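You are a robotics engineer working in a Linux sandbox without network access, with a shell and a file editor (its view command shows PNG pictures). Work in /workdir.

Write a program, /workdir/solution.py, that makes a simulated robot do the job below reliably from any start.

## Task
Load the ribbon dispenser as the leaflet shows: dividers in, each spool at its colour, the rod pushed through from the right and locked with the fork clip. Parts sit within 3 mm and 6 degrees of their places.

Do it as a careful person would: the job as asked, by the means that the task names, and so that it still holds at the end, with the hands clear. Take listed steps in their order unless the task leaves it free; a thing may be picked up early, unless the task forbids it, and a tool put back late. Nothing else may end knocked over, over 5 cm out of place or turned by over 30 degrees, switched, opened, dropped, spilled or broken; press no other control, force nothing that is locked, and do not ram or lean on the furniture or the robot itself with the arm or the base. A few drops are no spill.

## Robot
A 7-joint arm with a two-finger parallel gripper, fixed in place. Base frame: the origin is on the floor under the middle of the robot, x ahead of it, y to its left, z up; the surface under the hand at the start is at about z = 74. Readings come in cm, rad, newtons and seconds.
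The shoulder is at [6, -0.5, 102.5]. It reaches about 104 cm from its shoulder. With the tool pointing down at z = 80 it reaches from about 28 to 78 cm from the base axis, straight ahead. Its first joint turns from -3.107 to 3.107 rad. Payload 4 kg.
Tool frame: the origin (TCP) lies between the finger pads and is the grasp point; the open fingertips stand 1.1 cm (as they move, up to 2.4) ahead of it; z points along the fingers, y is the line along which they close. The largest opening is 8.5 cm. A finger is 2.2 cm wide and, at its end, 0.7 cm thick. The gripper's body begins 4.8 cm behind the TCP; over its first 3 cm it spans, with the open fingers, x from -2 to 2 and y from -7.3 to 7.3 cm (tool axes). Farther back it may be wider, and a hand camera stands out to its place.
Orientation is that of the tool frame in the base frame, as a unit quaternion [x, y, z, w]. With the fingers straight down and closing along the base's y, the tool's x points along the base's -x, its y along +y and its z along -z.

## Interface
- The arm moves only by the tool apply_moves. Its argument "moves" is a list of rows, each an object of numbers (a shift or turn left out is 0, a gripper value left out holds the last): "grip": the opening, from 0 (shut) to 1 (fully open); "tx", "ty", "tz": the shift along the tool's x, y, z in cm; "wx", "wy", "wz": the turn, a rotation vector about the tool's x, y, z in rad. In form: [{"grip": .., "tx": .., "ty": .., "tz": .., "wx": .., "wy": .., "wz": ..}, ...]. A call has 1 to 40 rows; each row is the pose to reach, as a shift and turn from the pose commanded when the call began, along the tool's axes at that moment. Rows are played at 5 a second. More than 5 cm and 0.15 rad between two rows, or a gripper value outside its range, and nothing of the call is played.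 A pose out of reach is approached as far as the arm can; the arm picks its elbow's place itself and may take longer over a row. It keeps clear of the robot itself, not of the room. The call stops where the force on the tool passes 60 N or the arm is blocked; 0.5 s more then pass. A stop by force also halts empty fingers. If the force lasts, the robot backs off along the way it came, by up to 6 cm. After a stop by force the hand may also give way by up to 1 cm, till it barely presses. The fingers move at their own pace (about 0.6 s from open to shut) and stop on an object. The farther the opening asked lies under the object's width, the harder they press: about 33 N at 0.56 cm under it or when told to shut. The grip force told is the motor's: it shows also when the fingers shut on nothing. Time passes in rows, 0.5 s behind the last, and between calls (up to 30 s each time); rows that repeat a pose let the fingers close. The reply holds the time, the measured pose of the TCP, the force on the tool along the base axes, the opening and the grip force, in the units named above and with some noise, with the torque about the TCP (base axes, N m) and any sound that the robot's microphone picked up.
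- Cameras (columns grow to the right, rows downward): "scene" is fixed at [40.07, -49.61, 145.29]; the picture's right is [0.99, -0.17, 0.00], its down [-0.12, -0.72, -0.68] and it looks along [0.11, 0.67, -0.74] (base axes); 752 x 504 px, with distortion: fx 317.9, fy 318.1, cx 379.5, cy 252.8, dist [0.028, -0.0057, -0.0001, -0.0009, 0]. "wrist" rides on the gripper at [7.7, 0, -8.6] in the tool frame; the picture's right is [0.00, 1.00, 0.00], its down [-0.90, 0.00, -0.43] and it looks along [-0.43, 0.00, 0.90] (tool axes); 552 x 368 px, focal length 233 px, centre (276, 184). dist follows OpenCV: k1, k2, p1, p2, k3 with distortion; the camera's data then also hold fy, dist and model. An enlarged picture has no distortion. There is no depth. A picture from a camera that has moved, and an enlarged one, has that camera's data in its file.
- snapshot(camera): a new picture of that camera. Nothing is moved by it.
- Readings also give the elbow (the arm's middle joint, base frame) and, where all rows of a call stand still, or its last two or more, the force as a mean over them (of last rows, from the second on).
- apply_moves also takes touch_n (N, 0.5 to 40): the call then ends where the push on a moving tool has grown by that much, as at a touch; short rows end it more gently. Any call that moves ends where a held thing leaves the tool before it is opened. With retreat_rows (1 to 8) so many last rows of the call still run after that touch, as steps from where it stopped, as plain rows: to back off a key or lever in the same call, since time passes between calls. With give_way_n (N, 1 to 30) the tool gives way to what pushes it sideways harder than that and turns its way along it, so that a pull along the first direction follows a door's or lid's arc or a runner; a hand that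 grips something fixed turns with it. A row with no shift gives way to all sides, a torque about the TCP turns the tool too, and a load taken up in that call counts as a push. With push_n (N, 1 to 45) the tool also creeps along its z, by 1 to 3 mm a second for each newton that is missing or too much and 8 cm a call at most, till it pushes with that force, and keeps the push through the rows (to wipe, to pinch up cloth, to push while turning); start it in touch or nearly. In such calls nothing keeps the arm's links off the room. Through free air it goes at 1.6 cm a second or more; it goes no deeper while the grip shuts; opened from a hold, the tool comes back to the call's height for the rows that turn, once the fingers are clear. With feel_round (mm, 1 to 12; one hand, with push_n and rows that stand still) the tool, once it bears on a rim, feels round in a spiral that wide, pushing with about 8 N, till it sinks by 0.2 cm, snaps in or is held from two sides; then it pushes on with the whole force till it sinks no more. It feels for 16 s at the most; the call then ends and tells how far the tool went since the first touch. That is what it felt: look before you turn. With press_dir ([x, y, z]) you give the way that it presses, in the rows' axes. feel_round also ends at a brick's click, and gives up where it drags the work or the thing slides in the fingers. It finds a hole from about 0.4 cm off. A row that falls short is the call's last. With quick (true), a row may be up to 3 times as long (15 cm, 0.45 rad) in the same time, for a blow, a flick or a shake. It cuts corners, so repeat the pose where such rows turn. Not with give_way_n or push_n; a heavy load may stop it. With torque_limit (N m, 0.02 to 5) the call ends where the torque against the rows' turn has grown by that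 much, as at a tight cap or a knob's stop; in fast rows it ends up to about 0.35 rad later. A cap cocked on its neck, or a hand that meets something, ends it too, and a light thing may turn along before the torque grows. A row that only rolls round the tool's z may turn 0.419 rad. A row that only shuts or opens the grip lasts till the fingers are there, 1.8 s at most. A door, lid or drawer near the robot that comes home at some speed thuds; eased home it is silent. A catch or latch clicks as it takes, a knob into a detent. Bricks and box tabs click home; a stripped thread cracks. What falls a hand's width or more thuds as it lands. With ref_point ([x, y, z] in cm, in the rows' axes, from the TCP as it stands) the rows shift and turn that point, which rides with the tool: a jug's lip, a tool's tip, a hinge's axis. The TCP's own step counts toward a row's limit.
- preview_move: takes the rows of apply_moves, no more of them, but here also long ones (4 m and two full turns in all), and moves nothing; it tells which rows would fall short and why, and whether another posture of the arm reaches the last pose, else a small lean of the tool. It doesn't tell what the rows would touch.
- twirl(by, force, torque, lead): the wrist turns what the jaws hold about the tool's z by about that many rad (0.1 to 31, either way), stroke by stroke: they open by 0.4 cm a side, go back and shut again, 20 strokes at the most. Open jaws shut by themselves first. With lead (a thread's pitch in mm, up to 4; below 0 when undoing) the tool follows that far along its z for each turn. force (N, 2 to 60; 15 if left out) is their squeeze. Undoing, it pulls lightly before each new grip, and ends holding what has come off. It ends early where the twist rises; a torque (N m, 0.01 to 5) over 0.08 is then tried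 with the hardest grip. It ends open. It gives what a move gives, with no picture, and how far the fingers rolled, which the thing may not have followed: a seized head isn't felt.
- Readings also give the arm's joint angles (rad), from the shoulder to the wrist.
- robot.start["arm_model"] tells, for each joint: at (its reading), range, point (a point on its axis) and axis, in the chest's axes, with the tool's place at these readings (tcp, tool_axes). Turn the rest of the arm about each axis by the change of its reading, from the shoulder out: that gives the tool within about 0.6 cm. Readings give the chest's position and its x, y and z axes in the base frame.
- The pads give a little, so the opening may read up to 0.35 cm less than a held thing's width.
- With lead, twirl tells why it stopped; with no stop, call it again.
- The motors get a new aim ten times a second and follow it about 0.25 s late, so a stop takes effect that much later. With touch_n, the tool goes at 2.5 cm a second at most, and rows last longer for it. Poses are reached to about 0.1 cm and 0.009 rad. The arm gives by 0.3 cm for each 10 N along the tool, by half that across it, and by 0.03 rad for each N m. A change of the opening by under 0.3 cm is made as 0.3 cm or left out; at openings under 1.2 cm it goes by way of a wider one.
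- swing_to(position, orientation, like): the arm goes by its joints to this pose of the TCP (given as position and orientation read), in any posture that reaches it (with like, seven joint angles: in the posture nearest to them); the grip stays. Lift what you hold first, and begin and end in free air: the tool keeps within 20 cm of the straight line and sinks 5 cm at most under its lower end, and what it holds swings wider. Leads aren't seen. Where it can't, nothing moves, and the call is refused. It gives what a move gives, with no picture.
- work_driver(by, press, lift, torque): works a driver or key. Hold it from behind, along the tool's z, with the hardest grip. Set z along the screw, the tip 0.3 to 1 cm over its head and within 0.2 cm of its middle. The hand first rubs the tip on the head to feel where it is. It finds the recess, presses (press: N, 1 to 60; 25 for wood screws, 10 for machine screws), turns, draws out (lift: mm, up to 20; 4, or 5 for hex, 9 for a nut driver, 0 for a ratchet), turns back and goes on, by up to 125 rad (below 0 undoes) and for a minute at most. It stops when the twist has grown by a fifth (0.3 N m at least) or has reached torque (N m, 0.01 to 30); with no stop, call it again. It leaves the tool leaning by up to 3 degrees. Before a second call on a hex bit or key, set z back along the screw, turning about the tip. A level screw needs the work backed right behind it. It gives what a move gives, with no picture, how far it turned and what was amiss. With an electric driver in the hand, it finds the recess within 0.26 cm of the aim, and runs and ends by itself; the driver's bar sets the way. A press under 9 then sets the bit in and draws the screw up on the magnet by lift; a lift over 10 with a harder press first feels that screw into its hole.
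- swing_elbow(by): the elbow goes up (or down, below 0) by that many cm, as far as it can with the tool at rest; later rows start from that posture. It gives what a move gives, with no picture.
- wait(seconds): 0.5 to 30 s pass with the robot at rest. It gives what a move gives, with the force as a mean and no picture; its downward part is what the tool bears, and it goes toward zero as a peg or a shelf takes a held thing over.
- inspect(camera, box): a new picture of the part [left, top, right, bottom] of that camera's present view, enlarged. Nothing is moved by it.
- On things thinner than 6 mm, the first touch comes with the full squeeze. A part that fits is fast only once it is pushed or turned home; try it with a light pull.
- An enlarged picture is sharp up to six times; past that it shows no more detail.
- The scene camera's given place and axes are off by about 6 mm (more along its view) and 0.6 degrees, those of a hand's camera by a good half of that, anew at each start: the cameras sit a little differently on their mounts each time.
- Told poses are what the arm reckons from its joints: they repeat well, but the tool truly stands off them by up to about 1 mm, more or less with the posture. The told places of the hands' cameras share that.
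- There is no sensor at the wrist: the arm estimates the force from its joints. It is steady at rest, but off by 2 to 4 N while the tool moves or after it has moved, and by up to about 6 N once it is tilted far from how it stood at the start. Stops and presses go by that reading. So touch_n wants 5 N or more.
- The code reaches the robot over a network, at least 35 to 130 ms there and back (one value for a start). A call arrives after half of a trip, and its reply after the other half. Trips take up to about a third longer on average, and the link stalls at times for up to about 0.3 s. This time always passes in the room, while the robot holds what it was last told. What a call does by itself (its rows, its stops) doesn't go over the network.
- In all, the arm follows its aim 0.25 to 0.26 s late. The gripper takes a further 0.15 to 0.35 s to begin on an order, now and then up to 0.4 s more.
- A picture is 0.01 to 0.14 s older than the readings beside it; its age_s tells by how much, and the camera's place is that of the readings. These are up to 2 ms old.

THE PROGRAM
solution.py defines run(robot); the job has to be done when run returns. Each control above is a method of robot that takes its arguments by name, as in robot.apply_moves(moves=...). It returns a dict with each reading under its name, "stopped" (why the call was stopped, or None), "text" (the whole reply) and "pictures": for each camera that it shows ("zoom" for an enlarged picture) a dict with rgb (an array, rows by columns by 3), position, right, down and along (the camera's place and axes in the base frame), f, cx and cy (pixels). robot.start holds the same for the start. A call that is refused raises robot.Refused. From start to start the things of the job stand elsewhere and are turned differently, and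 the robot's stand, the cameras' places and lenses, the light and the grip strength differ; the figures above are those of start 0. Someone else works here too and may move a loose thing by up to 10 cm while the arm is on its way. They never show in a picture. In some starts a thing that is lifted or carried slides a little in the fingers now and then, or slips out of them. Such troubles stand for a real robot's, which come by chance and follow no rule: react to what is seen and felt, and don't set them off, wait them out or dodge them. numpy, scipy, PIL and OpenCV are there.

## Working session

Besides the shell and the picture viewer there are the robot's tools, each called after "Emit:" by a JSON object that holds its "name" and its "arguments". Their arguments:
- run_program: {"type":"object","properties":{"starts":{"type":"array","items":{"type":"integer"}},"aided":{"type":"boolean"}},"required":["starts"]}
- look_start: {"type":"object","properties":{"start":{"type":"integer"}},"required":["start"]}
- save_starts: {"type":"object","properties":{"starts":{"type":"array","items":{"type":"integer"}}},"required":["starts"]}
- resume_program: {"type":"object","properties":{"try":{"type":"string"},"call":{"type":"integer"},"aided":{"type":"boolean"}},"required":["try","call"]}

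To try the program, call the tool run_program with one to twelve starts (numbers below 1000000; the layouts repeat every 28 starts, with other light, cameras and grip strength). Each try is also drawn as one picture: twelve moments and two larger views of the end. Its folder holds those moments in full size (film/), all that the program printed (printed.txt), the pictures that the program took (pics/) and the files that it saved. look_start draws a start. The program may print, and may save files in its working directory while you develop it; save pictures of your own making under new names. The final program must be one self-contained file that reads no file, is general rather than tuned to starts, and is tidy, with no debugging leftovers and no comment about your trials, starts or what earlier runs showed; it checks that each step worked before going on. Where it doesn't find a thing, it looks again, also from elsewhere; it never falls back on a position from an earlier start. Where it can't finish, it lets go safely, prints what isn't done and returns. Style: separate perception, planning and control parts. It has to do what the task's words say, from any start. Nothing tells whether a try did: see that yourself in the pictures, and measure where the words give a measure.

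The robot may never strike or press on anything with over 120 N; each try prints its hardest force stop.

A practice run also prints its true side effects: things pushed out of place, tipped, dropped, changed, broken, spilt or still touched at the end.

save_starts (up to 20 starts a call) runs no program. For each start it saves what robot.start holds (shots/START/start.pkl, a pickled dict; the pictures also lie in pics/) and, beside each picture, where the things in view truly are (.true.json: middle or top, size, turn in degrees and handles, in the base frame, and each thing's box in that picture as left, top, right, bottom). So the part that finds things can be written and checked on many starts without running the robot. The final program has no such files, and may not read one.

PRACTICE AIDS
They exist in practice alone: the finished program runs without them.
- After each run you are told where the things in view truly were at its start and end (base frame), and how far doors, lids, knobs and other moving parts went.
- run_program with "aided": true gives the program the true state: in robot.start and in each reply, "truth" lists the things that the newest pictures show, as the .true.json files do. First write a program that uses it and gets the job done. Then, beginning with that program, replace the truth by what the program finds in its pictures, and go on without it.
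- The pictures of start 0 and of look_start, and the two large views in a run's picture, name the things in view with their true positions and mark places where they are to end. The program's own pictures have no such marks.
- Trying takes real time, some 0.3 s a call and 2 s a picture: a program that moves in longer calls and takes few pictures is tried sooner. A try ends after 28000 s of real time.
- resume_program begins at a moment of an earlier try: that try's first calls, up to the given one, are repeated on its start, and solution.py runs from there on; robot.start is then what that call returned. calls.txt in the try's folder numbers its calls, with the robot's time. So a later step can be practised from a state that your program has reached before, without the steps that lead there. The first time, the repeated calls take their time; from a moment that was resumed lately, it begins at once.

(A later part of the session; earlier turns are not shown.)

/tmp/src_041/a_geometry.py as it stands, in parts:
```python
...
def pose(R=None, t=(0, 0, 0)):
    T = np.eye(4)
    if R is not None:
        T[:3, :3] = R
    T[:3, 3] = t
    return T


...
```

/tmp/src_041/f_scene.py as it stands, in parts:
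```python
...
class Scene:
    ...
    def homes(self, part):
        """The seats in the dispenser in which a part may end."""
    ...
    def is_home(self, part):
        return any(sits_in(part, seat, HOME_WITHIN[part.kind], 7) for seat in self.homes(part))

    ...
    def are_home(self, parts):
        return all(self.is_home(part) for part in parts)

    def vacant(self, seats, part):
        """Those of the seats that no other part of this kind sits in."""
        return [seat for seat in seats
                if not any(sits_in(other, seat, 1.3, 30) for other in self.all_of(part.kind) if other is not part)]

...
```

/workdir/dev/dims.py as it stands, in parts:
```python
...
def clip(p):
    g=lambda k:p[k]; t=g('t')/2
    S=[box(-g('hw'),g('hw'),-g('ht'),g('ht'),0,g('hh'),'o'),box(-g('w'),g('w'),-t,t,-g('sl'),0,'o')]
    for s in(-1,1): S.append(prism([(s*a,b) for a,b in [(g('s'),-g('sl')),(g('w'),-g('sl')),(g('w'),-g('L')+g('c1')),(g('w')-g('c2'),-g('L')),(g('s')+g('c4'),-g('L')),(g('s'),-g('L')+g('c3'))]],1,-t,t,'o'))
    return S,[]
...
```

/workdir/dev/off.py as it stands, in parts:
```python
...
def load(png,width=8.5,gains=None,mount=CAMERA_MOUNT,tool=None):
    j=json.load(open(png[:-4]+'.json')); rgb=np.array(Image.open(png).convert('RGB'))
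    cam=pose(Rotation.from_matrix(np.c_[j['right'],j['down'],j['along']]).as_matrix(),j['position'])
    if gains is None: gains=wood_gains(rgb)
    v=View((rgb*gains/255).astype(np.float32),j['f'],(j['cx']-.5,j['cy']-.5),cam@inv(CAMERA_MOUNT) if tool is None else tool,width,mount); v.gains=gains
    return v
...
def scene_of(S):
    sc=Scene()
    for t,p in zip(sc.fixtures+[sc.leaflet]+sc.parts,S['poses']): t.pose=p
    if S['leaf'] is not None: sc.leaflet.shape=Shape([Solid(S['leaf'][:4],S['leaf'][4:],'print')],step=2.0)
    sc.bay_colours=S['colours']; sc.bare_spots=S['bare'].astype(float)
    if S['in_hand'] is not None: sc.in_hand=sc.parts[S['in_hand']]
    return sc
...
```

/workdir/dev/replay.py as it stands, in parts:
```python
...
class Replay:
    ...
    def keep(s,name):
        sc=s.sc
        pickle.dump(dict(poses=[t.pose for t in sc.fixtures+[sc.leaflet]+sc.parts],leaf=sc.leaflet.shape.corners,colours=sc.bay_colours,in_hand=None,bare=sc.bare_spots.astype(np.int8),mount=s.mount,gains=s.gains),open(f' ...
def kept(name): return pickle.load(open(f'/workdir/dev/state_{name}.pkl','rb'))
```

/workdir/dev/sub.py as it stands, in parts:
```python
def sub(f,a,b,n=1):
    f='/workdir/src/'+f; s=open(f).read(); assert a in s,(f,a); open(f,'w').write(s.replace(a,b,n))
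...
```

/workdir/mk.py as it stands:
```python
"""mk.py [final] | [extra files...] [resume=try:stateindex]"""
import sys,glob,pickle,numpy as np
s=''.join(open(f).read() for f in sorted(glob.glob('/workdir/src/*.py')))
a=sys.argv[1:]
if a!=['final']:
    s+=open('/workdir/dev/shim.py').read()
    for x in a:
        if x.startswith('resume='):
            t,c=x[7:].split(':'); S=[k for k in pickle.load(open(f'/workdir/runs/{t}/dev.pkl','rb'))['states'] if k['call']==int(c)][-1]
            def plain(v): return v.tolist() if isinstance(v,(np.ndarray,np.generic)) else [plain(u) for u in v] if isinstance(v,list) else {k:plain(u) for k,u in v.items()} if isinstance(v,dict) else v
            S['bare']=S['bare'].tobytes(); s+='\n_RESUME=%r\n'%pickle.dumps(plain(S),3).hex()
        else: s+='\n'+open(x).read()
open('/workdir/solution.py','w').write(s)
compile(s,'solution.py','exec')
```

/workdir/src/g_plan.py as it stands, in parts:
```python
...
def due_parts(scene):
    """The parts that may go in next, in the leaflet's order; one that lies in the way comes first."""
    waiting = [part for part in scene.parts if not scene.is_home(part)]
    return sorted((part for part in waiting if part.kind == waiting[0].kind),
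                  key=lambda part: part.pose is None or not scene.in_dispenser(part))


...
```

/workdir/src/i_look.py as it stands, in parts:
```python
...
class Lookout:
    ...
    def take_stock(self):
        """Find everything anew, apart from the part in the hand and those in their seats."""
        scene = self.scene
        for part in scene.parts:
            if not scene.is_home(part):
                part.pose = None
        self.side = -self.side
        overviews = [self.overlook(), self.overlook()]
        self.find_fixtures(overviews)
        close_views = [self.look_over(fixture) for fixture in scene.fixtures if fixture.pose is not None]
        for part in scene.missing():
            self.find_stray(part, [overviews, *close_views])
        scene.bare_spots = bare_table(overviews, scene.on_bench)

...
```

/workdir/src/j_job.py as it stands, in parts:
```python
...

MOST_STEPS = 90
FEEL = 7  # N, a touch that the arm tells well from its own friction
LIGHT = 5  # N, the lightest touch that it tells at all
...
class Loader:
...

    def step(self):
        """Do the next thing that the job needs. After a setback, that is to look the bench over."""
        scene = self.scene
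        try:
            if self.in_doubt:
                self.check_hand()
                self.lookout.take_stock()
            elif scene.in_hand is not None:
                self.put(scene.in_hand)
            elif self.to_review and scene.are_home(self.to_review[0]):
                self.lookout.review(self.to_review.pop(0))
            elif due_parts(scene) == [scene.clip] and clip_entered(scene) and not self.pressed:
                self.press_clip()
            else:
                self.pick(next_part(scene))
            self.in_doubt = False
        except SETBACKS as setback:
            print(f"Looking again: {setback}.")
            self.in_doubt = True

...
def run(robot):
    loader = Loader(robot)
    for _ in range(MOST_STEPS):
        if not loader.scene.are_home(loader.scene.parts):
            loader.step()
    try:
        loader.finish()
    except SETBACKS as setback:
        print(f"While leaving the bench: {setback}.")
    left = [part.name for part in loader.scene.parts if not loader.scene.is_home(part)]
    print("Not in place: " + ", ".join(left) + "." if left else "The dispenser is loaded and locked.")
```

```bash
cd /workdir && cat dev/shim.py && cat runs/041_start527/printed.txt | head -5 && grep -c . runs/041_start527/calls.txt && ls runs/041_start527 runs/041_start527/pics | head -30
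```

```text
# ---------------- dev shim (not part of the solution) ----------------
import pickle as _pk, time as _tm, traceback as _tb
_LOG=open('log.txt','w'); _VIEWS=[]; _STATE=[]; _L=[None]; _N=[0]
def _log(*a): print(*a,file=_LOG,flush=True)
def _s6(T):
    if T is None: return 'None'
    d=difference(T); return '[%.2f %.2f %.2f | %.1f %.1f %.1f]'%(*d[:3],*np.degrees(d[3:]))
def _name(shape):
    for k,v in list(globals().items())+list(SPOOLS.items()):
        if v is shape and k[0]!='_': return k.lower()
    return '?'
_ov=Camera._view
def _view(self,p):
    v=_ov(self,p); v.k=len(_VIEWS); _VIEWS.append(dict(tool=v.tool,width=v.width,mount=self.mount,gains=self.gains,call=_N[0])); return v
Camera._view=_view
_of=fit_shape; _FITS=[]
def fit_shape(shape,T,views,slack,hiders=(),frame=None):
    f=_of(shape,T,views,slack,hiders,frame); import sys; who=sys._getframe(1).f_code.co_name
    if who in('<listcomp>','<genexpr>'): who=sys._getframe(2).f_code.co_name
    ks=[getattr(v,'k',-1) for v in views]
    _FITS.append(dict(who=who,shape=_name(shape),T=T,views=ks,slack=slack,hiders=[(_name(s),U) for s,U in hiders],frame=frame,pose=f.pose,q=(f.edges,f.tones,f.seen)))
    if who not in('find_fixture','find_loose','find_seated','grounded'):
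        F=T@shift(*shape.middle) if frame is None else frame
        _log('   fit#%d'%(len(_FITS)-1),who,_name(shape),ks,'d',_s6(inv(F)@f.pose@inv(T)@F),'e%.2f t%.2f s%.2f'%(f.edges,f.tones,f.seen))
    return f
def _wrapfit(n):
    o=globals()[n]
    def w(*a,**k):
        f=o(*a,**k)
        if f.pose is not None: _log('  ',n,getattr(a[0],'name',None) or _name(a[0]),'#%d'%(len(_FITS)-1),_s6(f.pose),'e%.2f t%.2f s%.2f'%(f.edges,f.tones,f.seen))
        return f
    globals()[n]=w
for _n in('find_fixture','find_loose','find_seated'): _wrapfit(_n)
def _snap(tag):
    L=_L[0]; sc=L.scene
    _STATE.append(dict(tag=tag,call=_N[0],poses=[t.pose for t in sc.fixtures+[sc.leaflet]+sc.parts],leaf=None if sc.leaflet.shape is None else sc.leaflet.shape.corners,
        colours=sc.bay_colours,in_hand=None if sc.in_hand is None else sc.parts.index(sc.in_hand),bare=sc.bare_spots.astype(np.int8),mount=L.camera.mount,gains=L.camera.gains,aim=L.arm.aim,
        grasp=None if L.grasp is None else dict(L.grasp.__dict__)))
def _wrap(cls,n,show=lambda *a:'',snap=False):
    o=getattr(cls,n)
    def w(self,*a,**k):
        if snap: _snap(n)
        _log('%s @%d t%.0f'%(n,_N[0],_L[0].arm.reading['time']),show(*a))
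        try: return o(self,*a,**k)
        except Setback as e:
            if not hasattr(e,'told'): e.told=1; _log('SETBACK @%d'%_N[0],e)
            raise
    setattr(cls,n,w)
_wrap(Lookout,'take_stock'); _wrap(Lookout,'review'); _wrap(Loader,'back_out'); _wrap(Loader,'finish',snap=True); _wrap(Loader,'press_clip',snap=True)
_wrap(Loader,'pick',lambda p:p.name,True)
_opp=plan_pick
def plan_pick(sc,p):
    import sys; t=_tm.process_time(); pl=_opp(sc,p)
    if sys._getframe(1).f_code.co_name=='pick':
        _snap('plan')
        if pl: _log('   plan w%.1f o%.1f c%.1f tool %s lean %.0f cost %.1f cpu %.1f'%(pl.grasp.width,pl.grasp.opening,pl.grasp.cost,_s6(pl.tool@inv(HAND_DOWN))[:18],angle_between(pl.tool[:3,2],-EZ),pl.cost,_tm.process_time()-t))
    return pl
_onp=next_part
def next_part(sc):
    try: return _onp(sc)
    except Setback as e: _snap('next'); _log('SETBACK @%d'%_N[0],e); raise
_wrap(Loader,'put',lambda p:p.name,True); _wrap(Loader,'let_go',lambda p,t:'lean %.0f left %s'%(angle_between(_L[0].arm.pose[:3,2],-EZ),_s6(inv(t.pose)@_L[0].arm.pose@inv(_L[0].grasp.tool))))
_og=Arm.glide
def _glide(self,*p,**k):
    r=_og(self,*p,**k)
    if r!='done': _log('   glide @%d'%_N[0],r,'off',np.round((self.pose-p[-1])[:3,3],2),'F',self.reading['force'],'' if r=='touch' else self.reading['text'][-260:].replace('\n',' '))
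    return r
Arm.glide=_glide
class _R:
    def __init__(s,r): s._r=r; s.start=r.start; s.Refused=r.Refused
    def __getattr__(s,n):
        f=getattr(s._r,n)
        def w(**k):
            _N[0]+=1; o=f(**k)
            for l in o['text'].split('\n'):
                if any(x in l for x in('sound','heard','click','thud')): _log('   SOUND @%d'%_N[0],l[:100])
            if n=='swing_to': _log('   swing @%d'%_N[0])
            return o
        return w
_oi=Loader.__init__
def _init(self,robot):
    _oi(self,robot); _L[0]=self
    if globals().get('_RESUME'): _restore(self,_pk.loads(bytes.fromhex(_RESUME)),robot)
Loader.__init__=_init
def _restore(L,S,robot):
    sc=L.scene; A=lambda v:None if v is None else np.array(v)
    for t,p in zip(sc.fixtures+[sc.leaflet]+sc.parts,S['poses']): t.pose=A(p)
    if S['leaf'] is not None: sc.leaflet.shape=Shape([Solid(S['leaf'][:4],S['leaf'][4:],'print')],step=2.0)
    sc.bay_colours=S['colours']; sc.bare_spots=np.frombuffer(S['bare'],np.int8).reshape(-1,3).astype(float); L.camera.mount=A(S['mount']); L.camera.gains=A(S['gains']); L.arm.aim=A(S['aim'])
    _N[0]=S['call']; L.camera.snapshot()
    if S['in_hand'] is not None:
        sc.in_hand=sc.parts[S['in_hand']]; g=dict(S['grasp']); g['tool']=A(g['tool']); L.hold(inv(g['tool']),Grasp(**g))
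    L.in_doubt=False
    while L.to_review and sc.are_home(L.to_review[0]): L.to_review.pop(0)
_orun=run
def run(robot):
    import builtins,collections
    said=collections.Counter(); globals()['print']=lambda *a,**k: builtins.print(*a,**k) if k else said.update([' '.join(map(str,a)).replace('Looking again: the ','')])
    try: _orun(_R(robot))
    except Exception: builtins.print(_tb.format_exc()[-700:]); _log(_tb.format_exc())
    finally:
        builtins.print(' | '.join(k+('x%d'%n if n>1 else '') for k,n in said.items()))
        _log('cpu %.0f calls %d pics %d'%(_tm.process_time(),_N[0],len(_VIEWS)))
        _pk.dump(dict(views=_VIEWS,fits=_FITS,states=_STATE),open('dev.pkl','wb'))

MOST_STEPS=50
Looking again: the part slipped out of the fingers.
Looking again: the clip cannot be reached.
Looking again: the clip cannot be reached.
Looking again: the clip cannot be reached.
Looking again: the clip cannot be reached.
1214
runs/041_start527:
calls.txt
film
film.png
pics
printed.txt
solution.py

runs/041_start527/pics:
000_scene.json
000_scene.png
000_wrist.json
000_wrist.png
004_wrist.json
004_wrist.png
006_wrist.json
006_wrist.png
009_zoom.json
009_zoom.png
011_zoom.json
011_zoom.png
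014_zoom.json
014_zoom.png
016_zoom.json
016_zoom.png
019_zoom.json
019_zoom.png
021_zoom.json
021_zoom.png
024_zoom.json
```

```bash
cd /workdir && cat > /tmp/e1.py <<'EOF'
exec(open('dev/sub.py').read())
sub('j_job.py','MOST_STEPS = 90\n','PATIENCE = 30  # steps in a row that bring no further part to its seat\n')
sub('j_job.py','''    def step(self):
''','''    def load(self):
        """Go on till every part is in its seat, or till nothing more comes of it."""
        fewest, idle = len(self.scene.parts), 0
        while self.scene.waiting() and idle < PATIENCE:
            self.step()
            left = len(self.scene.waiting())
            fewest, idle = min(fewest, left), 0 if left < fewest else idle + 1

    def step(self):
''')
sub('j_job.py','''    for _ in range(MOST_STEPS):
        if not loader.scene.are_home(loader.scene.parts):
            loader.step()
''','''    loader.load()
''')
sub('j_job.py','''[part.name for part in loader.scene.parts if not loader.scene.is_home(part)]''','''[part.name for part in loader.scene.waiting()]''')
sub('f_scene.py','''    def vacant(self''','''    def waiting(self):
        """The parts that are not in their seats yet, in the leaflet's order."""
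        return [part for part in self.parts if not self.is_home(part)]

    def vacant(self''')
sub('g_plan.py','''    waiting = [part for part in scene.parts if not scene.is_home(part)]
''','''    waiting = scene.waiting()
''')
sub('i_look.py','''        for part in scene.parts:
            if not scene.is_home(part):
                part.pose = None
''','''        for part in scene.waiting():
            part.pose = None
''')
EOF
python3 /tmp/e1.py && sed -i 's/^MOST_STEPS=50/PATIENCE=14/' dev/shim.py && python3 mk.py && grep -n snapshot runs/041_start527/calls.txt | head -8
```

```text
3:3 7.0 s snapshot
5:5 9.3 s snapshot
283:283 481.0 s snapshot
285:285 484.0 s snapshot
312:312 533.0 s snapshot
314:314 535.7 s snapshot
341:341 580.1 s snapshot
343:343 582.6 s snapshot
```

```bash
cd /workdir && cat dev/replay.py && ls /tmp/*.pkl dev/*.pkl && sed -n 275,284p runs/041_start527/calls.txt
```

```text
"""replays the pictures of a try that has no dev log"""
exec(open('/workdir/dev/off.py').read())
class Replay:
    def __init__(s,name):
        s.P=glob.glob(f'/workdir/runs/{name}*')[0]+'/pics/'
        s.fs=[f for f in sorted(glob.glob(s.P+'*.png'),key=lambda f:int(os.path.basename(f).split('_')[0])) if not os.path.basename(f).startswith('000')]
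        s.nums=[int(os.path.basename(f).split('_')[0]) for f in s.fs]
        s.mount,s.gains,s.pos,s.load,s.width=CAMERA_MOUNT,None,0,None,8.5
        s.sc=Scene(); s.L=Lookout(s,s,s.sc); s.L.look_from=s.L.overlook=s.nxt
        s.L.take_stock()
    def nxt(s,*a,**k):
        v=load(s.fs[s.pos],s.width,s.gains,s.mount); s.gains=v.gains; s.pos+=1; return v
    def at(s,n): s.pos=s.nums.index(n); return s
    def view(s,n,width=8.5): return load(s.fs[s.nums.index(n)],width,s.gains,s.mount)
    def keep(s,name):
        sc=s.sc
        pickle.dump(dict(poses=[t.pose for t in sc.fixtures+[sc.leaflet]+sc.parts],leaf=sc.leaflet.shape.corners,colours=sc.bay_colours,in_hand=None,bare=sc.bare_spots.astype(np.int8),mount=s.mount,gains=s.gains),open(f'/workdir/dev/state_{name}.pkl','wb'))
def kept(name): return pickle.load(open(f'/workdir/dev/state_{name}.pkl','rb'))
/tmp/cover0.pkl
/tmp/cover1.pkl
/tmp/diag.pkl
/tmp/fixt0.pkl
/tmp/fixt1.pkl
/tmp/mounts.pkl
dev/drops_1.pkl
dev/drops_2.pkl
dev/mounts.pkl
dev/state_524.pkl
dev/state_524b.pkl
275 466.8 s apply_moves
276 469.1 s apply_moves
277 469.4 s inspect
278 472.5 s apply_moves
279 474.4 s apply_moves
280 476.7 s apply_moves
281 478.3 s apply_moves
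282 480.9 s apply_moves
283 481.0 s snapshot
284 483.9 s apply_moves
```

```bash
cd /workdir && python3 - <<'EOF'
s=open('dev/shim.py').read()
s=s.replace("L.arm.aim=A(S['aim'])\n","L.arm.aim=A(S['aim']) if 'aim' in S else L.arm.aim\n")
s=s.replace("    L.in_doubt=False\n","    L.in_doubt='aim' not in S\n")
open('dev/shim.py','w').write(s)
s=open('mk.py').read()
s=s.replace("if x.startswith('resume='):\n            t,c=x[7:].split(':'); S=[k for k in pickle.load(open(f'/workdir/runs/{t}/dev.pkl','rb'))['states'] if k['call']==int(c)][-1]\n",
"if x.startswith('resume='):\n            t,c=x[7:].split(':')\n            if t[3:9]=='_start': S=[k for k in pickle.load(open(f'/workdir/runs/{t}/dev.pkl','rb'))['states'] if k['call']==int(c)][-1]\n            else: S=pickle.load(open(f'/workdir/dev/state_{t}.pkl','rb')); S['call']=int(c)\n")
open('mk.py','w').write(s)
EOF
cat > /tmp/k527.py <<'EOF'
exec(open('/workdir/dev/replay.py').read())
r=Replay('041_start527'); sc=r.sc
for i,p in enumerate(sc.dividers): p.pose=sc.homes(p)[i]
for p in list(sc.spools.values())+[sc.rod]: p.pose=sc.homes(p)[0]
sc.clip.pose=None
print(np.round(sc.dispenser.pose[:3,3],2),[p.name for p in sc.waiting()])
r.keep('527')
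S=kept('524b'); sc=scene_of(S); print([(p.name,sc.is_home(p),None if p.pose is None else np.round(p.middle,1).tolist()) for p in sc.parts])
EOF
python3 /tmp/k527.py
```

```text
[62.81 16.41 74.  ] ['clip']
[('divider', True, [64.3, -5.1, 78.2]), ('divider', True, [64.4, -7.9, 78.2]), ('divider', False, [57.2, -11.4, 76.3]), ('divider', False, [75.4, -23.9, 74.2]), ('red spool', False, [51.8, -7.3, 77.1]), ('yellow spool', False, [47.4, 8.3, 77.1]), ('green spool', False, [53.2, -12.6, 77.0]), ('blue spool', False, [48.9, 3.0, 77.1]), ('pink spool', False, [50.4, -2.1, 77.1]), ('rod', False, [63.9, -31.9, 76.4]), ('clip', False, [72.9, 4.1, 74.9])]
```

```bash
cd /workdir && python3 mk.py resume=524b:126
```

```text
(no output)
```

Emit:
{"name": "resume_program", "arguments": {"try": "041_start524", "call": 126}}

```text
start 524: the program ran to its end; ended at 1148 s after 520 calls; force stops 0; side effects: none; picture: runs/042_start524/film.png
truly, at the start (base frame, cm): white ribbon dispenser middle [64.4, -8.9, 76.9], turned -89.0 degrees; red ribbon spool middle [51.8, -7.2, 77.1], turned -164.0 degrees; yellow ribbon spool middle [47.4, 8.4, 77.1], turned -164.0 degrees; green ribbon spool middle [53.2, -12.4, 77.1], turned -164.0 degrees; blue ribbon spool middle [48.9, 3.2, 77.1], turned -164.0 degrees; pink ribbon spool middle [50.3, -2.0, 77.1], turned -164.0 degrees; black divider middle [76.0, -5.0, 77.3], turned -92.0 degrees; black divider middle [75.8, -9.5, 77.3], turned -92.0 degrees; black divider middle [75.6, -14.0, 77.3], turned -92.0 degrees; black divider middle [75.5, -18.5, 77.3], turned -92.0 degrees; orange fork clip middle [72.8, 4.3, 74.7], turned -104.0 degrees; spindle rod middle [63.9, -31.8, 76.5], turned -35.0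 degrees; rod rest middle [64.5, -30.9, 75.4], turned -125.0 degrees; spool rest middle [50.3, -2.0, 74.6], turned -74.0 degrees; white shelf bar middle [54.8, -58.8, 74.8], turned -90.0 degrees
truly, at the end (base frame, cm): white ribbon dispenser middle [64.4, -8.9, 76.9], turned -89.0 degrees; red ribbon spool middle [51.7, -7.2, 77.1], turned -165.0 degrees; yellow ribbon spool middle [47.4, 8.4, 77.1], turned -165.0 degrees; green ribbon spool middle [53.0, -12.5, 77.1], turned -165.0 degrees; blue ribbon spool middle [48.8, 3.2, 77.1], turned -165.0 degrees; pink ribbon spool middle [50.3, -2.0, 77.1], turned -165.0 degrees; black divider middle [64.4, -10.7, 78.2], turned -89.0 degrees; black divider middle [64.3, -4.9, 78.2], turned -89.0 degrees; black divider middle [64.3, -7.7, 78.2], turned -89.0 degrees; black divider middle [52.0, -24.0, 74.2], turned -174.0 degrees; orange fork clip middle [72.8, 4.3, 74.7], turned -104.0 degrees; spindle rod middle [63.9, -31.8, 76.5], turned -35.0 degrees; divider rest middle [75.8, -9.4, 74.9], turned -92.0 degrees; spool rest middle [50.2, -2.0, 74.6], turned -75.0 degrees; leaflet middle [93.2, -12.0, 87.3], turned -90.0 degrees
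divider is not where it should be. | divider had to be drawn out of a tight place. | part slipped out of the fingers. | divider was not found.x7 | Not in place: divider, red spool, yellow spool, green spool, blue spool, pink spool, rod, clip.
```

```bash
cd /workdir && grep -v "fit#" runs/042_start524/log.txt | cut -c1-200 | head -150
```

```text
take_stock @128 t205 
   find_fixture dispenser #19 [64.24 -9.23 73.99 | 0.0 0.0 0.7] e0.74 t0.69 s1.00
   find_fixture rack #32 [75.66 -9.45 74.00 | 0.0 0.0 177.7] e0.68 t0.95 s0.64
   find_fixture spool_rest #45 [50.17 -2.03 74.00 | 0.0 0.0 15.3] e0.46 t0.53 s0.91
   find_fixture rod_rest #57 [63.62 -32.12 73.99 | 0.0 0.0 145.4] e0.63 t0.85 s0.91
   find_seated divider #64 [75.47 -18.41 74.01 | 0.9 4.3 177.7] e0.23 t0.50 s0.71
   find_seated divider #68 [75.47 -18.41 74.01 | 0.9 4.3 177.7] e0.23 t0.50 s0.71
   find_seated divider #73 [74.87 -18.36 73.97 | -0.1 3.6 177.7] e0.19 t0.50 s0.69
   find_seated divider #77 [74.87 -18.36 73.97 | -0.1 3.6 177.7] e0.19 t0.50 s0.69
   find_seated red spool #82 [51.77 -7.22 77.10 | 0.7 0.1 15.7] e0.83 t0.94 s1.00
   find_seated yellow spool #86 [47.38 8.39 77.04 | -0.6 -0.1 15.6] e0.77 t0.90 s1.00
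   find_seated green spool #90 [53.22 -12.48 77.01 | 0.4 0.1 16.8] e0.79 t0.93 s1.00
   find_seated blue spool #94 [48.85 3.14 77.09 | -0.8 -0.1 15.7] e0.81 t0.85 s1.00
   find_seated pink spool #98 [50.31 -2.04 77.11 | 0.1 0.0 15.5] e0.77 t0.93 s1.00
   find_seated rod #104 [59.54 -38.01 76.54 | -0.1 0.0 -34.7] e0.68 t0.87 s1.00
   find_loose divider #113 [58.70 -11.86 74.04 | 51.1 -82.0 -86.5] e0.44 t0.86 s0.78
   find_loose divider #121 [58.53 -11.89 74.19 | 21.7 -32.6 -108.9] e0.71 t0.97 s1.00
   find_loose divider #143 [75.53 -21.11 74.22 | 91.2 -2.3 -2.4] e0.65 t0.72 s1.00
   find_loose clip #151 [73.21 5.75 74.57 | 16.0 124.1 114.9] e0.81 t1.00 s1.00
pick @164 t266 divider
   plan w5.8 o6.9 c4.3 tool [75.53 -21.88 76.2 lean 20 cost 12.7 cpu 1.8
put @175 t293 divider
   glide @178 touch off [0.01 0.04 0.75] F [-2.0, -0.1, -0.4] 
let_go @178 t304 lean 20 left [0.02 -0.02 -0.00 | 0.0 -0.0 0.3]
pick @182 t308 divider
SETBACK @186 the divider is not where it should be
take_stock @187 t315 
   find_fixture dispenser #187 [64.26 -9.27 73.95 | 0.0 0.0 0.6] e0.74 t0.68 s1.00
   find_fixture rack #205 [75.66 -9.41 73.98 | 0.0 0.0 177.7] e0.65 t0.94 s0.60
   find_fixture spool_rest #223 [50.21 -2.08 74.01 | 0.0 0.0 15.6] e0.49 t0.55 s0.90
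   find_fixture rod_rest #235 [63.61 -32.13 73.99 | 0.0 0.0 145.2] e0.58 t0.83 s0.89
   find_seated rod #240 [64.46 -27.01 78.07 | 1.2 0.0 0.3] e0.12 t0.49 s0.03
   find_seated rod #245 [64.44 -28.08 77.56 | -1.4 -0.0 0.0] e0.00 t0.00 s0.00
   find_seated divider #250 [75.45 -4.84 74.31 | -4.1 5.0 177.0] e0.19 t0.42 s0.84
   find_seated divider #254 [75.45 -4.84 74.31 | -4.1 5.0 177.0] e0.19 t0.42 s0.84
   find_seated divider #259 [76.16 -13.99 74.45 | 1.0 -9.2 177.5] e0.27 t0.34 s0.89
   find_seated divider #263 [76.16 -13.99 74.45 | 1.0 -9.2 177.5] e0.27 t0.34 s0.89
   find_seated red spool #268 [51.74 -7.22 77.11 | 0.6 0.1 15.7] e0.84 t0.94 s1.00
   find_seated yellow spool #272 [47.38 8.38 77.11 | -0.5 -0.1 15.7] e0.76 t0.90 s1.00
   find_seated green spool #276 [53.18 -12.47 77.02 | 0.5 0.1 16.7] e0.77 t0.94 s1.00
   find_seated blue spool #280 [48.84 3.14 77.14 | -0.9 -0.1 15.6] e0.80 t0.84 s1.00
   find_seated pink spool #284 [50.30 -2.03 77.14 | 0.0 0.0 15.5] e0.78 t0.93 s1.00
   find_seated rod #291 [59.55 -38.02 76.57 | -0.3 0.1 -34.6] e0.67 t0.90 s1.00
   find_loose divider #300 [54.63 -24.12 74.21 | 67.5 -70.6 -70.6] e0.53 t0.35 s1.00
   find_loose divider #308 [51.42 -25.48 74.05 | 37.4 95.8 104.2] e0.17 t0.29 s1.00
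   find_loose divider #322 [66.99 -3.89 79.41 | -26.8 -108.4 -4.2] e0.17 t0.60 s0.85
   find_loose divider #329 [58.58 -12.11 73.99 | 60.4 -85.4 -86.8] e0.52 t0.88 s0.71
   find_loose divider #337 [58.50 -11.89 74.13 | 21.7 -32.6 -108.8] e0.70 t0.97 s1.00
   find_loose divider #352 [50.35 -9.87 77.55 | 43.0 112.8 24.9] e0.13 t0.55 s0.66
   find_loose divider #366 [61.77 -4.57 78.25 | -36.9 97.9 0.1] e0.27 t0.59 s0.79
   find_loose divider #373 [64.28 -2.26 79.67 | 92.9 0.2 0.7] e0.15 t0.59 s0.91
   find_loose divider #380 [65.08 -3.66 80.19 | 148.4 -1.8 -55.3] e0.27 t0.71 s0.77
   find_loose clip #387 [73.24 5.75 74.61 | 16.1 124.4 114.8] e0.81 t1.00 s1.00
pick @235 t401 divider
SETBACK @243 the divider had to be drawn out of a tight place
take_stock @245 t424 
   find_fixture dispenser #405 [64.30 -9.18 74.02 | 0.0 0.0 0.8] e0.70 t0.69 s0.99
   find_fixture rack #415 [75.73 -9.43 73.99 | 0.0 0.0 -2.2] e0.68 t0.97 s0.56
   find_fixture spool_rest #425 [50.11 -2.02 73.99 | 0.0 0.0 15.0] e0.45 t0.46 s1.00
   find_fixture rod_rest #433 [63.71 -32.10 74.00 | 0.0 0.0 145.4] e0.63 t0.85 s0.53
   find_seated divider #440 [74.54 -13.94 74.45 | 2.7 -9.3 177.9] e0.22 t0.34 s0.87
   find_seated divider #444 [74.54 -13.94 74.45 | 2.7 -9.3 177.9] e0.22 t0.34 s0.87
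   find_seated divider #449 [75.34 -4.98 74.42 | 7.0 10.0 177.2] e0.21 t0.44 s0.84
   find_seated divider #453 [75.34 -4.98 74.42 | 7.0 10.0 177.2] e0.21 t0.44 s0.84
   find_seated red spool #458 [51.70 -7.25 77.14 | 0.5 0.1 15.4] e0.83 t0.95 s1.00
   find_seated yellow spool #462 [47.41 8.36 77.12 | -0.6 -0.1 15.2] e0.78 t0.91 s1.00
   find_seated green spool #466 [52.89 -12.59 77.07 | 0.3 0.0 15.2] e0.76 t0.95 s1.00
   find_seated blue spool #470 [48.86 3.11 77.16 | -1.2 -0.2 15.4] e0.79 t0.84 s1.00
   find_seated pink spool #474 [50.28 -2.06 77.16 | 0.0 0.0 15.3] e0.78 t0.94 s1.00
   find_seated rod #480 [59.55 -38.03 76.50 | -0.2 0.1 -34.7] e0.66 t0.84 s1.00
   find_loose divider #489 [59.17 -11.70 74.38 | 62.8 -78.0 -76.2] e0.49 t0.88 s0.81
   find_loose divider #497 [59.05 -11.69 74.11 | 30.1 -36.7 -95.9] e0.72 t0.98 s1.00
   find_loose divider #505 [78.03 -11.58 78.83 | 61.2 -71.2 -69.1] e0.16 t0.18 s1.00
   find_loose divider #512 [75.46 -9.81 75.03 | -21.1 25.9 176.6] e0.30 t0.39 s0.89
   find_loose divider #519 [75.90 -18.76 75.68 | 2.8 112.0 138.8] e0.31 t0.27 s1.00
   find_loose divider #526 [75.20 -14.22 75.41 | -13.9 26.6 176.6] e0.31 t0.34 s0.95
   find_loose divider #540 [52.78 -14.23 78.62 | -4.7 139.8 -1.6] e0.09 t0.25 s0.81
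   find_loose clip #547 [73.24 5.73 74.60 | 16.2 124.7 114.4] e0.82 t1.00 s1.00
pick @285 t495 divider
   plan w2.4 o3.5 c1.8 tool [56.92 -11.29 79.7 lean 7 cost 3.4 cpu 0.8
put @296 t511 divider
SETBACK @297 the part slipped out of the fingers
take_stock @298 t517 
   find_fixture dispenser #581 [64.26 -9.22 74.00 | 0.0 0.0 0.6] e0.74 t0.71 s1.00
   find_fixture rack #598 [75.68 -9.46 74.01 | 0.0 0.0 177.7] e0.66 t0.95 s0.63
   find_fixture spool_rest #615 [50.16 -2.03 74.00 | 0.0 0.0 14.9] e0.46 t0.52 s0.91
   find_fixture rod_rest #631 [63.62 -32.10 74.00 | 0.0 0.0 145.3] e0.63 t0.85 s0.90
   find_seated rod #634 [64.27 -29.34 77.65 | -1.0 -0.0 -0.7] e0.00 t0.00 s0.00
   find_seated rod #637 [64.21 -29.34 77.63 | -1.0 -0.0 -0.9] e0.00 t0.00 s0.00
   find_seated divider #642 [77.16 -5.04 74.47 | -5.7 9.9 178.3] e0.25 t0.49 s0.85
   find_seated divider #646 [77.16 -5.04 74.47 | -5.7 9.9 178.3] e0.25 t0.49 s0.85
   find_seated divider #651 [77.15 -5.04 74.47 | -5.6 9.9 178.3] e0.25 t0.49 s0.85
   find_seated divider #655 [77.15 -5.04 74.47 | -5.6 9.9 178.3] e0.25 t0.49 s0.85
   find_seated red spool #660 [51.71 -7.24 77.13 | 0.6 0.1 15.4] e0.84 t0.94 s1.00
   find_seated yellow spool #664 [47.40 8.37 77.12 | -0.4 -0.1 15.3] e0.76 t0.89 s1.00
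   find_seated green spool #668 [52.99 -12.55 77.04 | 0.3 0.0 15.3] e0.76 t0.94 s1.00
   find_seated blue spool #672 [48.85 3.12 77.16 | -1.0 -0.1 15.4] e0.79 t0.84 s1.00
   find_seated pink spool #676 [50.28 -2.05 77.16 | 0.1 0.0 15.2] e0.76 t0.93 s1.00
   find_seated rod #683 [59.53 -38.03 76.53 | -0.1 0.0 -34.6] e0.69 t0.90 s1.00
   find_loose divider #692 [80.16 -7.71 76.12 | 67.0 -73.4 -74.0] e0.50 t0.58 s1.00
   find_loose divider #699 [79.80 -9.30 78.74 | -106.7 -96.3 -44.3] e0.28 t0.52 s1.00
   find_loose divider #706 [68.95 -29.75 77.22 | 1.3 -131.7 -109.0] e0.07 t0.15 s0.92
   find_loose divider #713 [66.70 -26.94 73.74 | 1.1 3.2 55.0] e0.17 t0.31 s0.65
   find_loose divider #720 [80.19 -7.73 76.05 | 66.4 -73.4 -73.6] e0.66 t0.75 s1.00
   find_loose divider #734 [73.42 -5.22 78.29 | -105.6 -98.8 -37.4] e0.21 t0.21 s1.00
   find_loose divider #748 [73.64 -0.03 77.36 | -8.2 119.1 -19.5] e0.29 t0.45 s0.79
   find_loose divider #762 [75.97 -6.90 81.79 | -3.8 -179.6 7.2] e0.27 t0.63 s1.00
   find_loose clip #769 [73.22 5.72 74.59 | 16.1 124.8 114.4] e0.82 t1.00 s1.00
pick @346 t602 divider
   plan w2.4 o3.5 c2.3 tool [75.59 -7.28 78.51 lean 20 cost 10.8 cpu 1.7
put @357 t619 divider
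   glide @360 touch off [ 0.05 -0.03  0.77] F [-0.5, 0.6, 0.9] 
let_go @360 t628 lean 17 left [-0.05 -0.01 -0.03 | 0.1 -0.4 -0.1]
pick @364 t632 divider
   plan w2.4 o3.5 c1.5 tool [56.95 11.74 76.50 lean 45 cost 5.3 cpu 0.2
put @375 t651 divider
   glide @381 touch off [ 0.01 -0.01  0.66] F [-0.7, 1.3, 0.3] 
let_go @381 t665 lean 46 left [0.03 -0.00 -0.13 | 0.2 0.2 -0.0]
SETBACK @385 the divider was not found
take_stock @386 t674 
   find_fixture dispenser #815 [64.27 -9.18 74.00 | 0.0 0.0 0.6] e0.74 t0.60 s1.00
   find_fixture rack #833 [75.70 -9.39 74.00 | 0.0 0.0 177.6] e0.66 t0.95 s0.61
   find_fixture spool_rest #851 [50.17 -2.01 74.01 | 0.0 0.0 15.3] e0.52 t0.53 s0.91
   find_fixture rod_rest #863 [64.34 -30.99 73.99 | 0.0 0.0 145.2] e0.53 t0.83 s0.91
   find_seated divider #870 [74.65 -13.92 74.38 | -0.0 -8.8 177.7] e0.18 t0.38 s0.86
   find_seated divider #875 [75.40 -4.97 74.41 | 4.5 9.4 177.4] e0.21 t0.41 s0.84
   find_seated red spool #880 [51.72 -7.24 77.20 | 0.6 0.1 15.4] e0.82 t0.94 s1.00
   find_seated yellow spool #884 [47.38 8.33 77.13 | -0.4 -0.1 15.3] e0.76 t0.89 s1.00
   find_seated green spool #888 [52.99 -12.54 77.12 | 0.1 0.0 15.4] e0.74 t0.94 s1.00
   find_seated blue spool #892 [48.84 3.09 77.18 | -1.1 -0.2 15.4] e0.79 t0.85 s1.00
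   find_seated pink spool #896 [50.28 -2.07 77.19 | 0.0 0.0 15.2] e0.76 t0.93 s1.00
   find_seated rod #903 [59.55 -38.03 76.48 | -0.1 0.0 -34.5] e0.62 t0.91 s0.95
   find_loose divider #926 [74.20 -10.96 81.90 | 2.4 113.8 137.2] e0.22 t0.12 s1.00
   find_loose divider #940 [76.57 -11.44 81.40 | 2.8 108.6 141.3] e0.22 t0.14 s1.00
   find_loose divider #947 [78.22 -9.98 77.46 | 10.9 -93.1 -15.7] e0.30 t0.34 s0.93
   find_loose clip #954 [73.22 5.74 74.56 | 16.1 124.7 114.4] e0.81 t1.00 s1.00
SETBACK @422 the divider was not found
take_stock @423 t741 
   find_fixture dispenser #973 [64.26 -9.19 73.96 | 0.0 0.0 0.7] e0.72 t0.61 s0.99
   find_fixture rack #983 [75.75 -9.50 74.00 | 0.0 0.0 -2.2] e0.68 t0.96 s0.56
   find_fixture spool_rest #993 [50.12 -1.97 73.99 | 0.0 0.0 15.3] e0.45 t0.46 s1.00
   find_fixture rod_rest #1001 [63.67 -32.18 74.00 | 0.0 0.0 145.4] e0.63 t0.84 s0.53
   find_seated rod #1006 [64.88 -29.33 77.62 | -0.8 -0.0 1.7] e0.00 t0.00 s0.00
   find_seated rod #1011 [64.86 -29.33 77.63 | -0.8 -0.0 1.6] e0.00 t0.00 s0.00
   find_seated divider #1016 [76.13 -13.95 74.53 | 2.9 -9.5 177.4] e0.27 t0.37 s0.88
   find_seated divider #1021 [75.18 -9.40 74.47 | 4.9 11.2 171.8] e0.17 t0.48 s0.89
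   find_seated red spool #1026 [51.71 -7.25 77.07 | 0.5 0.1 15.4] e0.83 t0.95 s1.00
   find_seated yellow spool #1030 [47.38 8.40 77.06 | -0.5 -0.1 15.2] e0.77 t0.90 s1.00
   find_seated green spool #1034 [52.98 -12.57 76.97 | 0.5 0.1 15.3] e0.75 t0.94 s1.00
   find_seated blue spool #1038 [48.84 3.14 77.11 | -1.2 -0.2 15.4] e0.81 t0.84 s1.00
```

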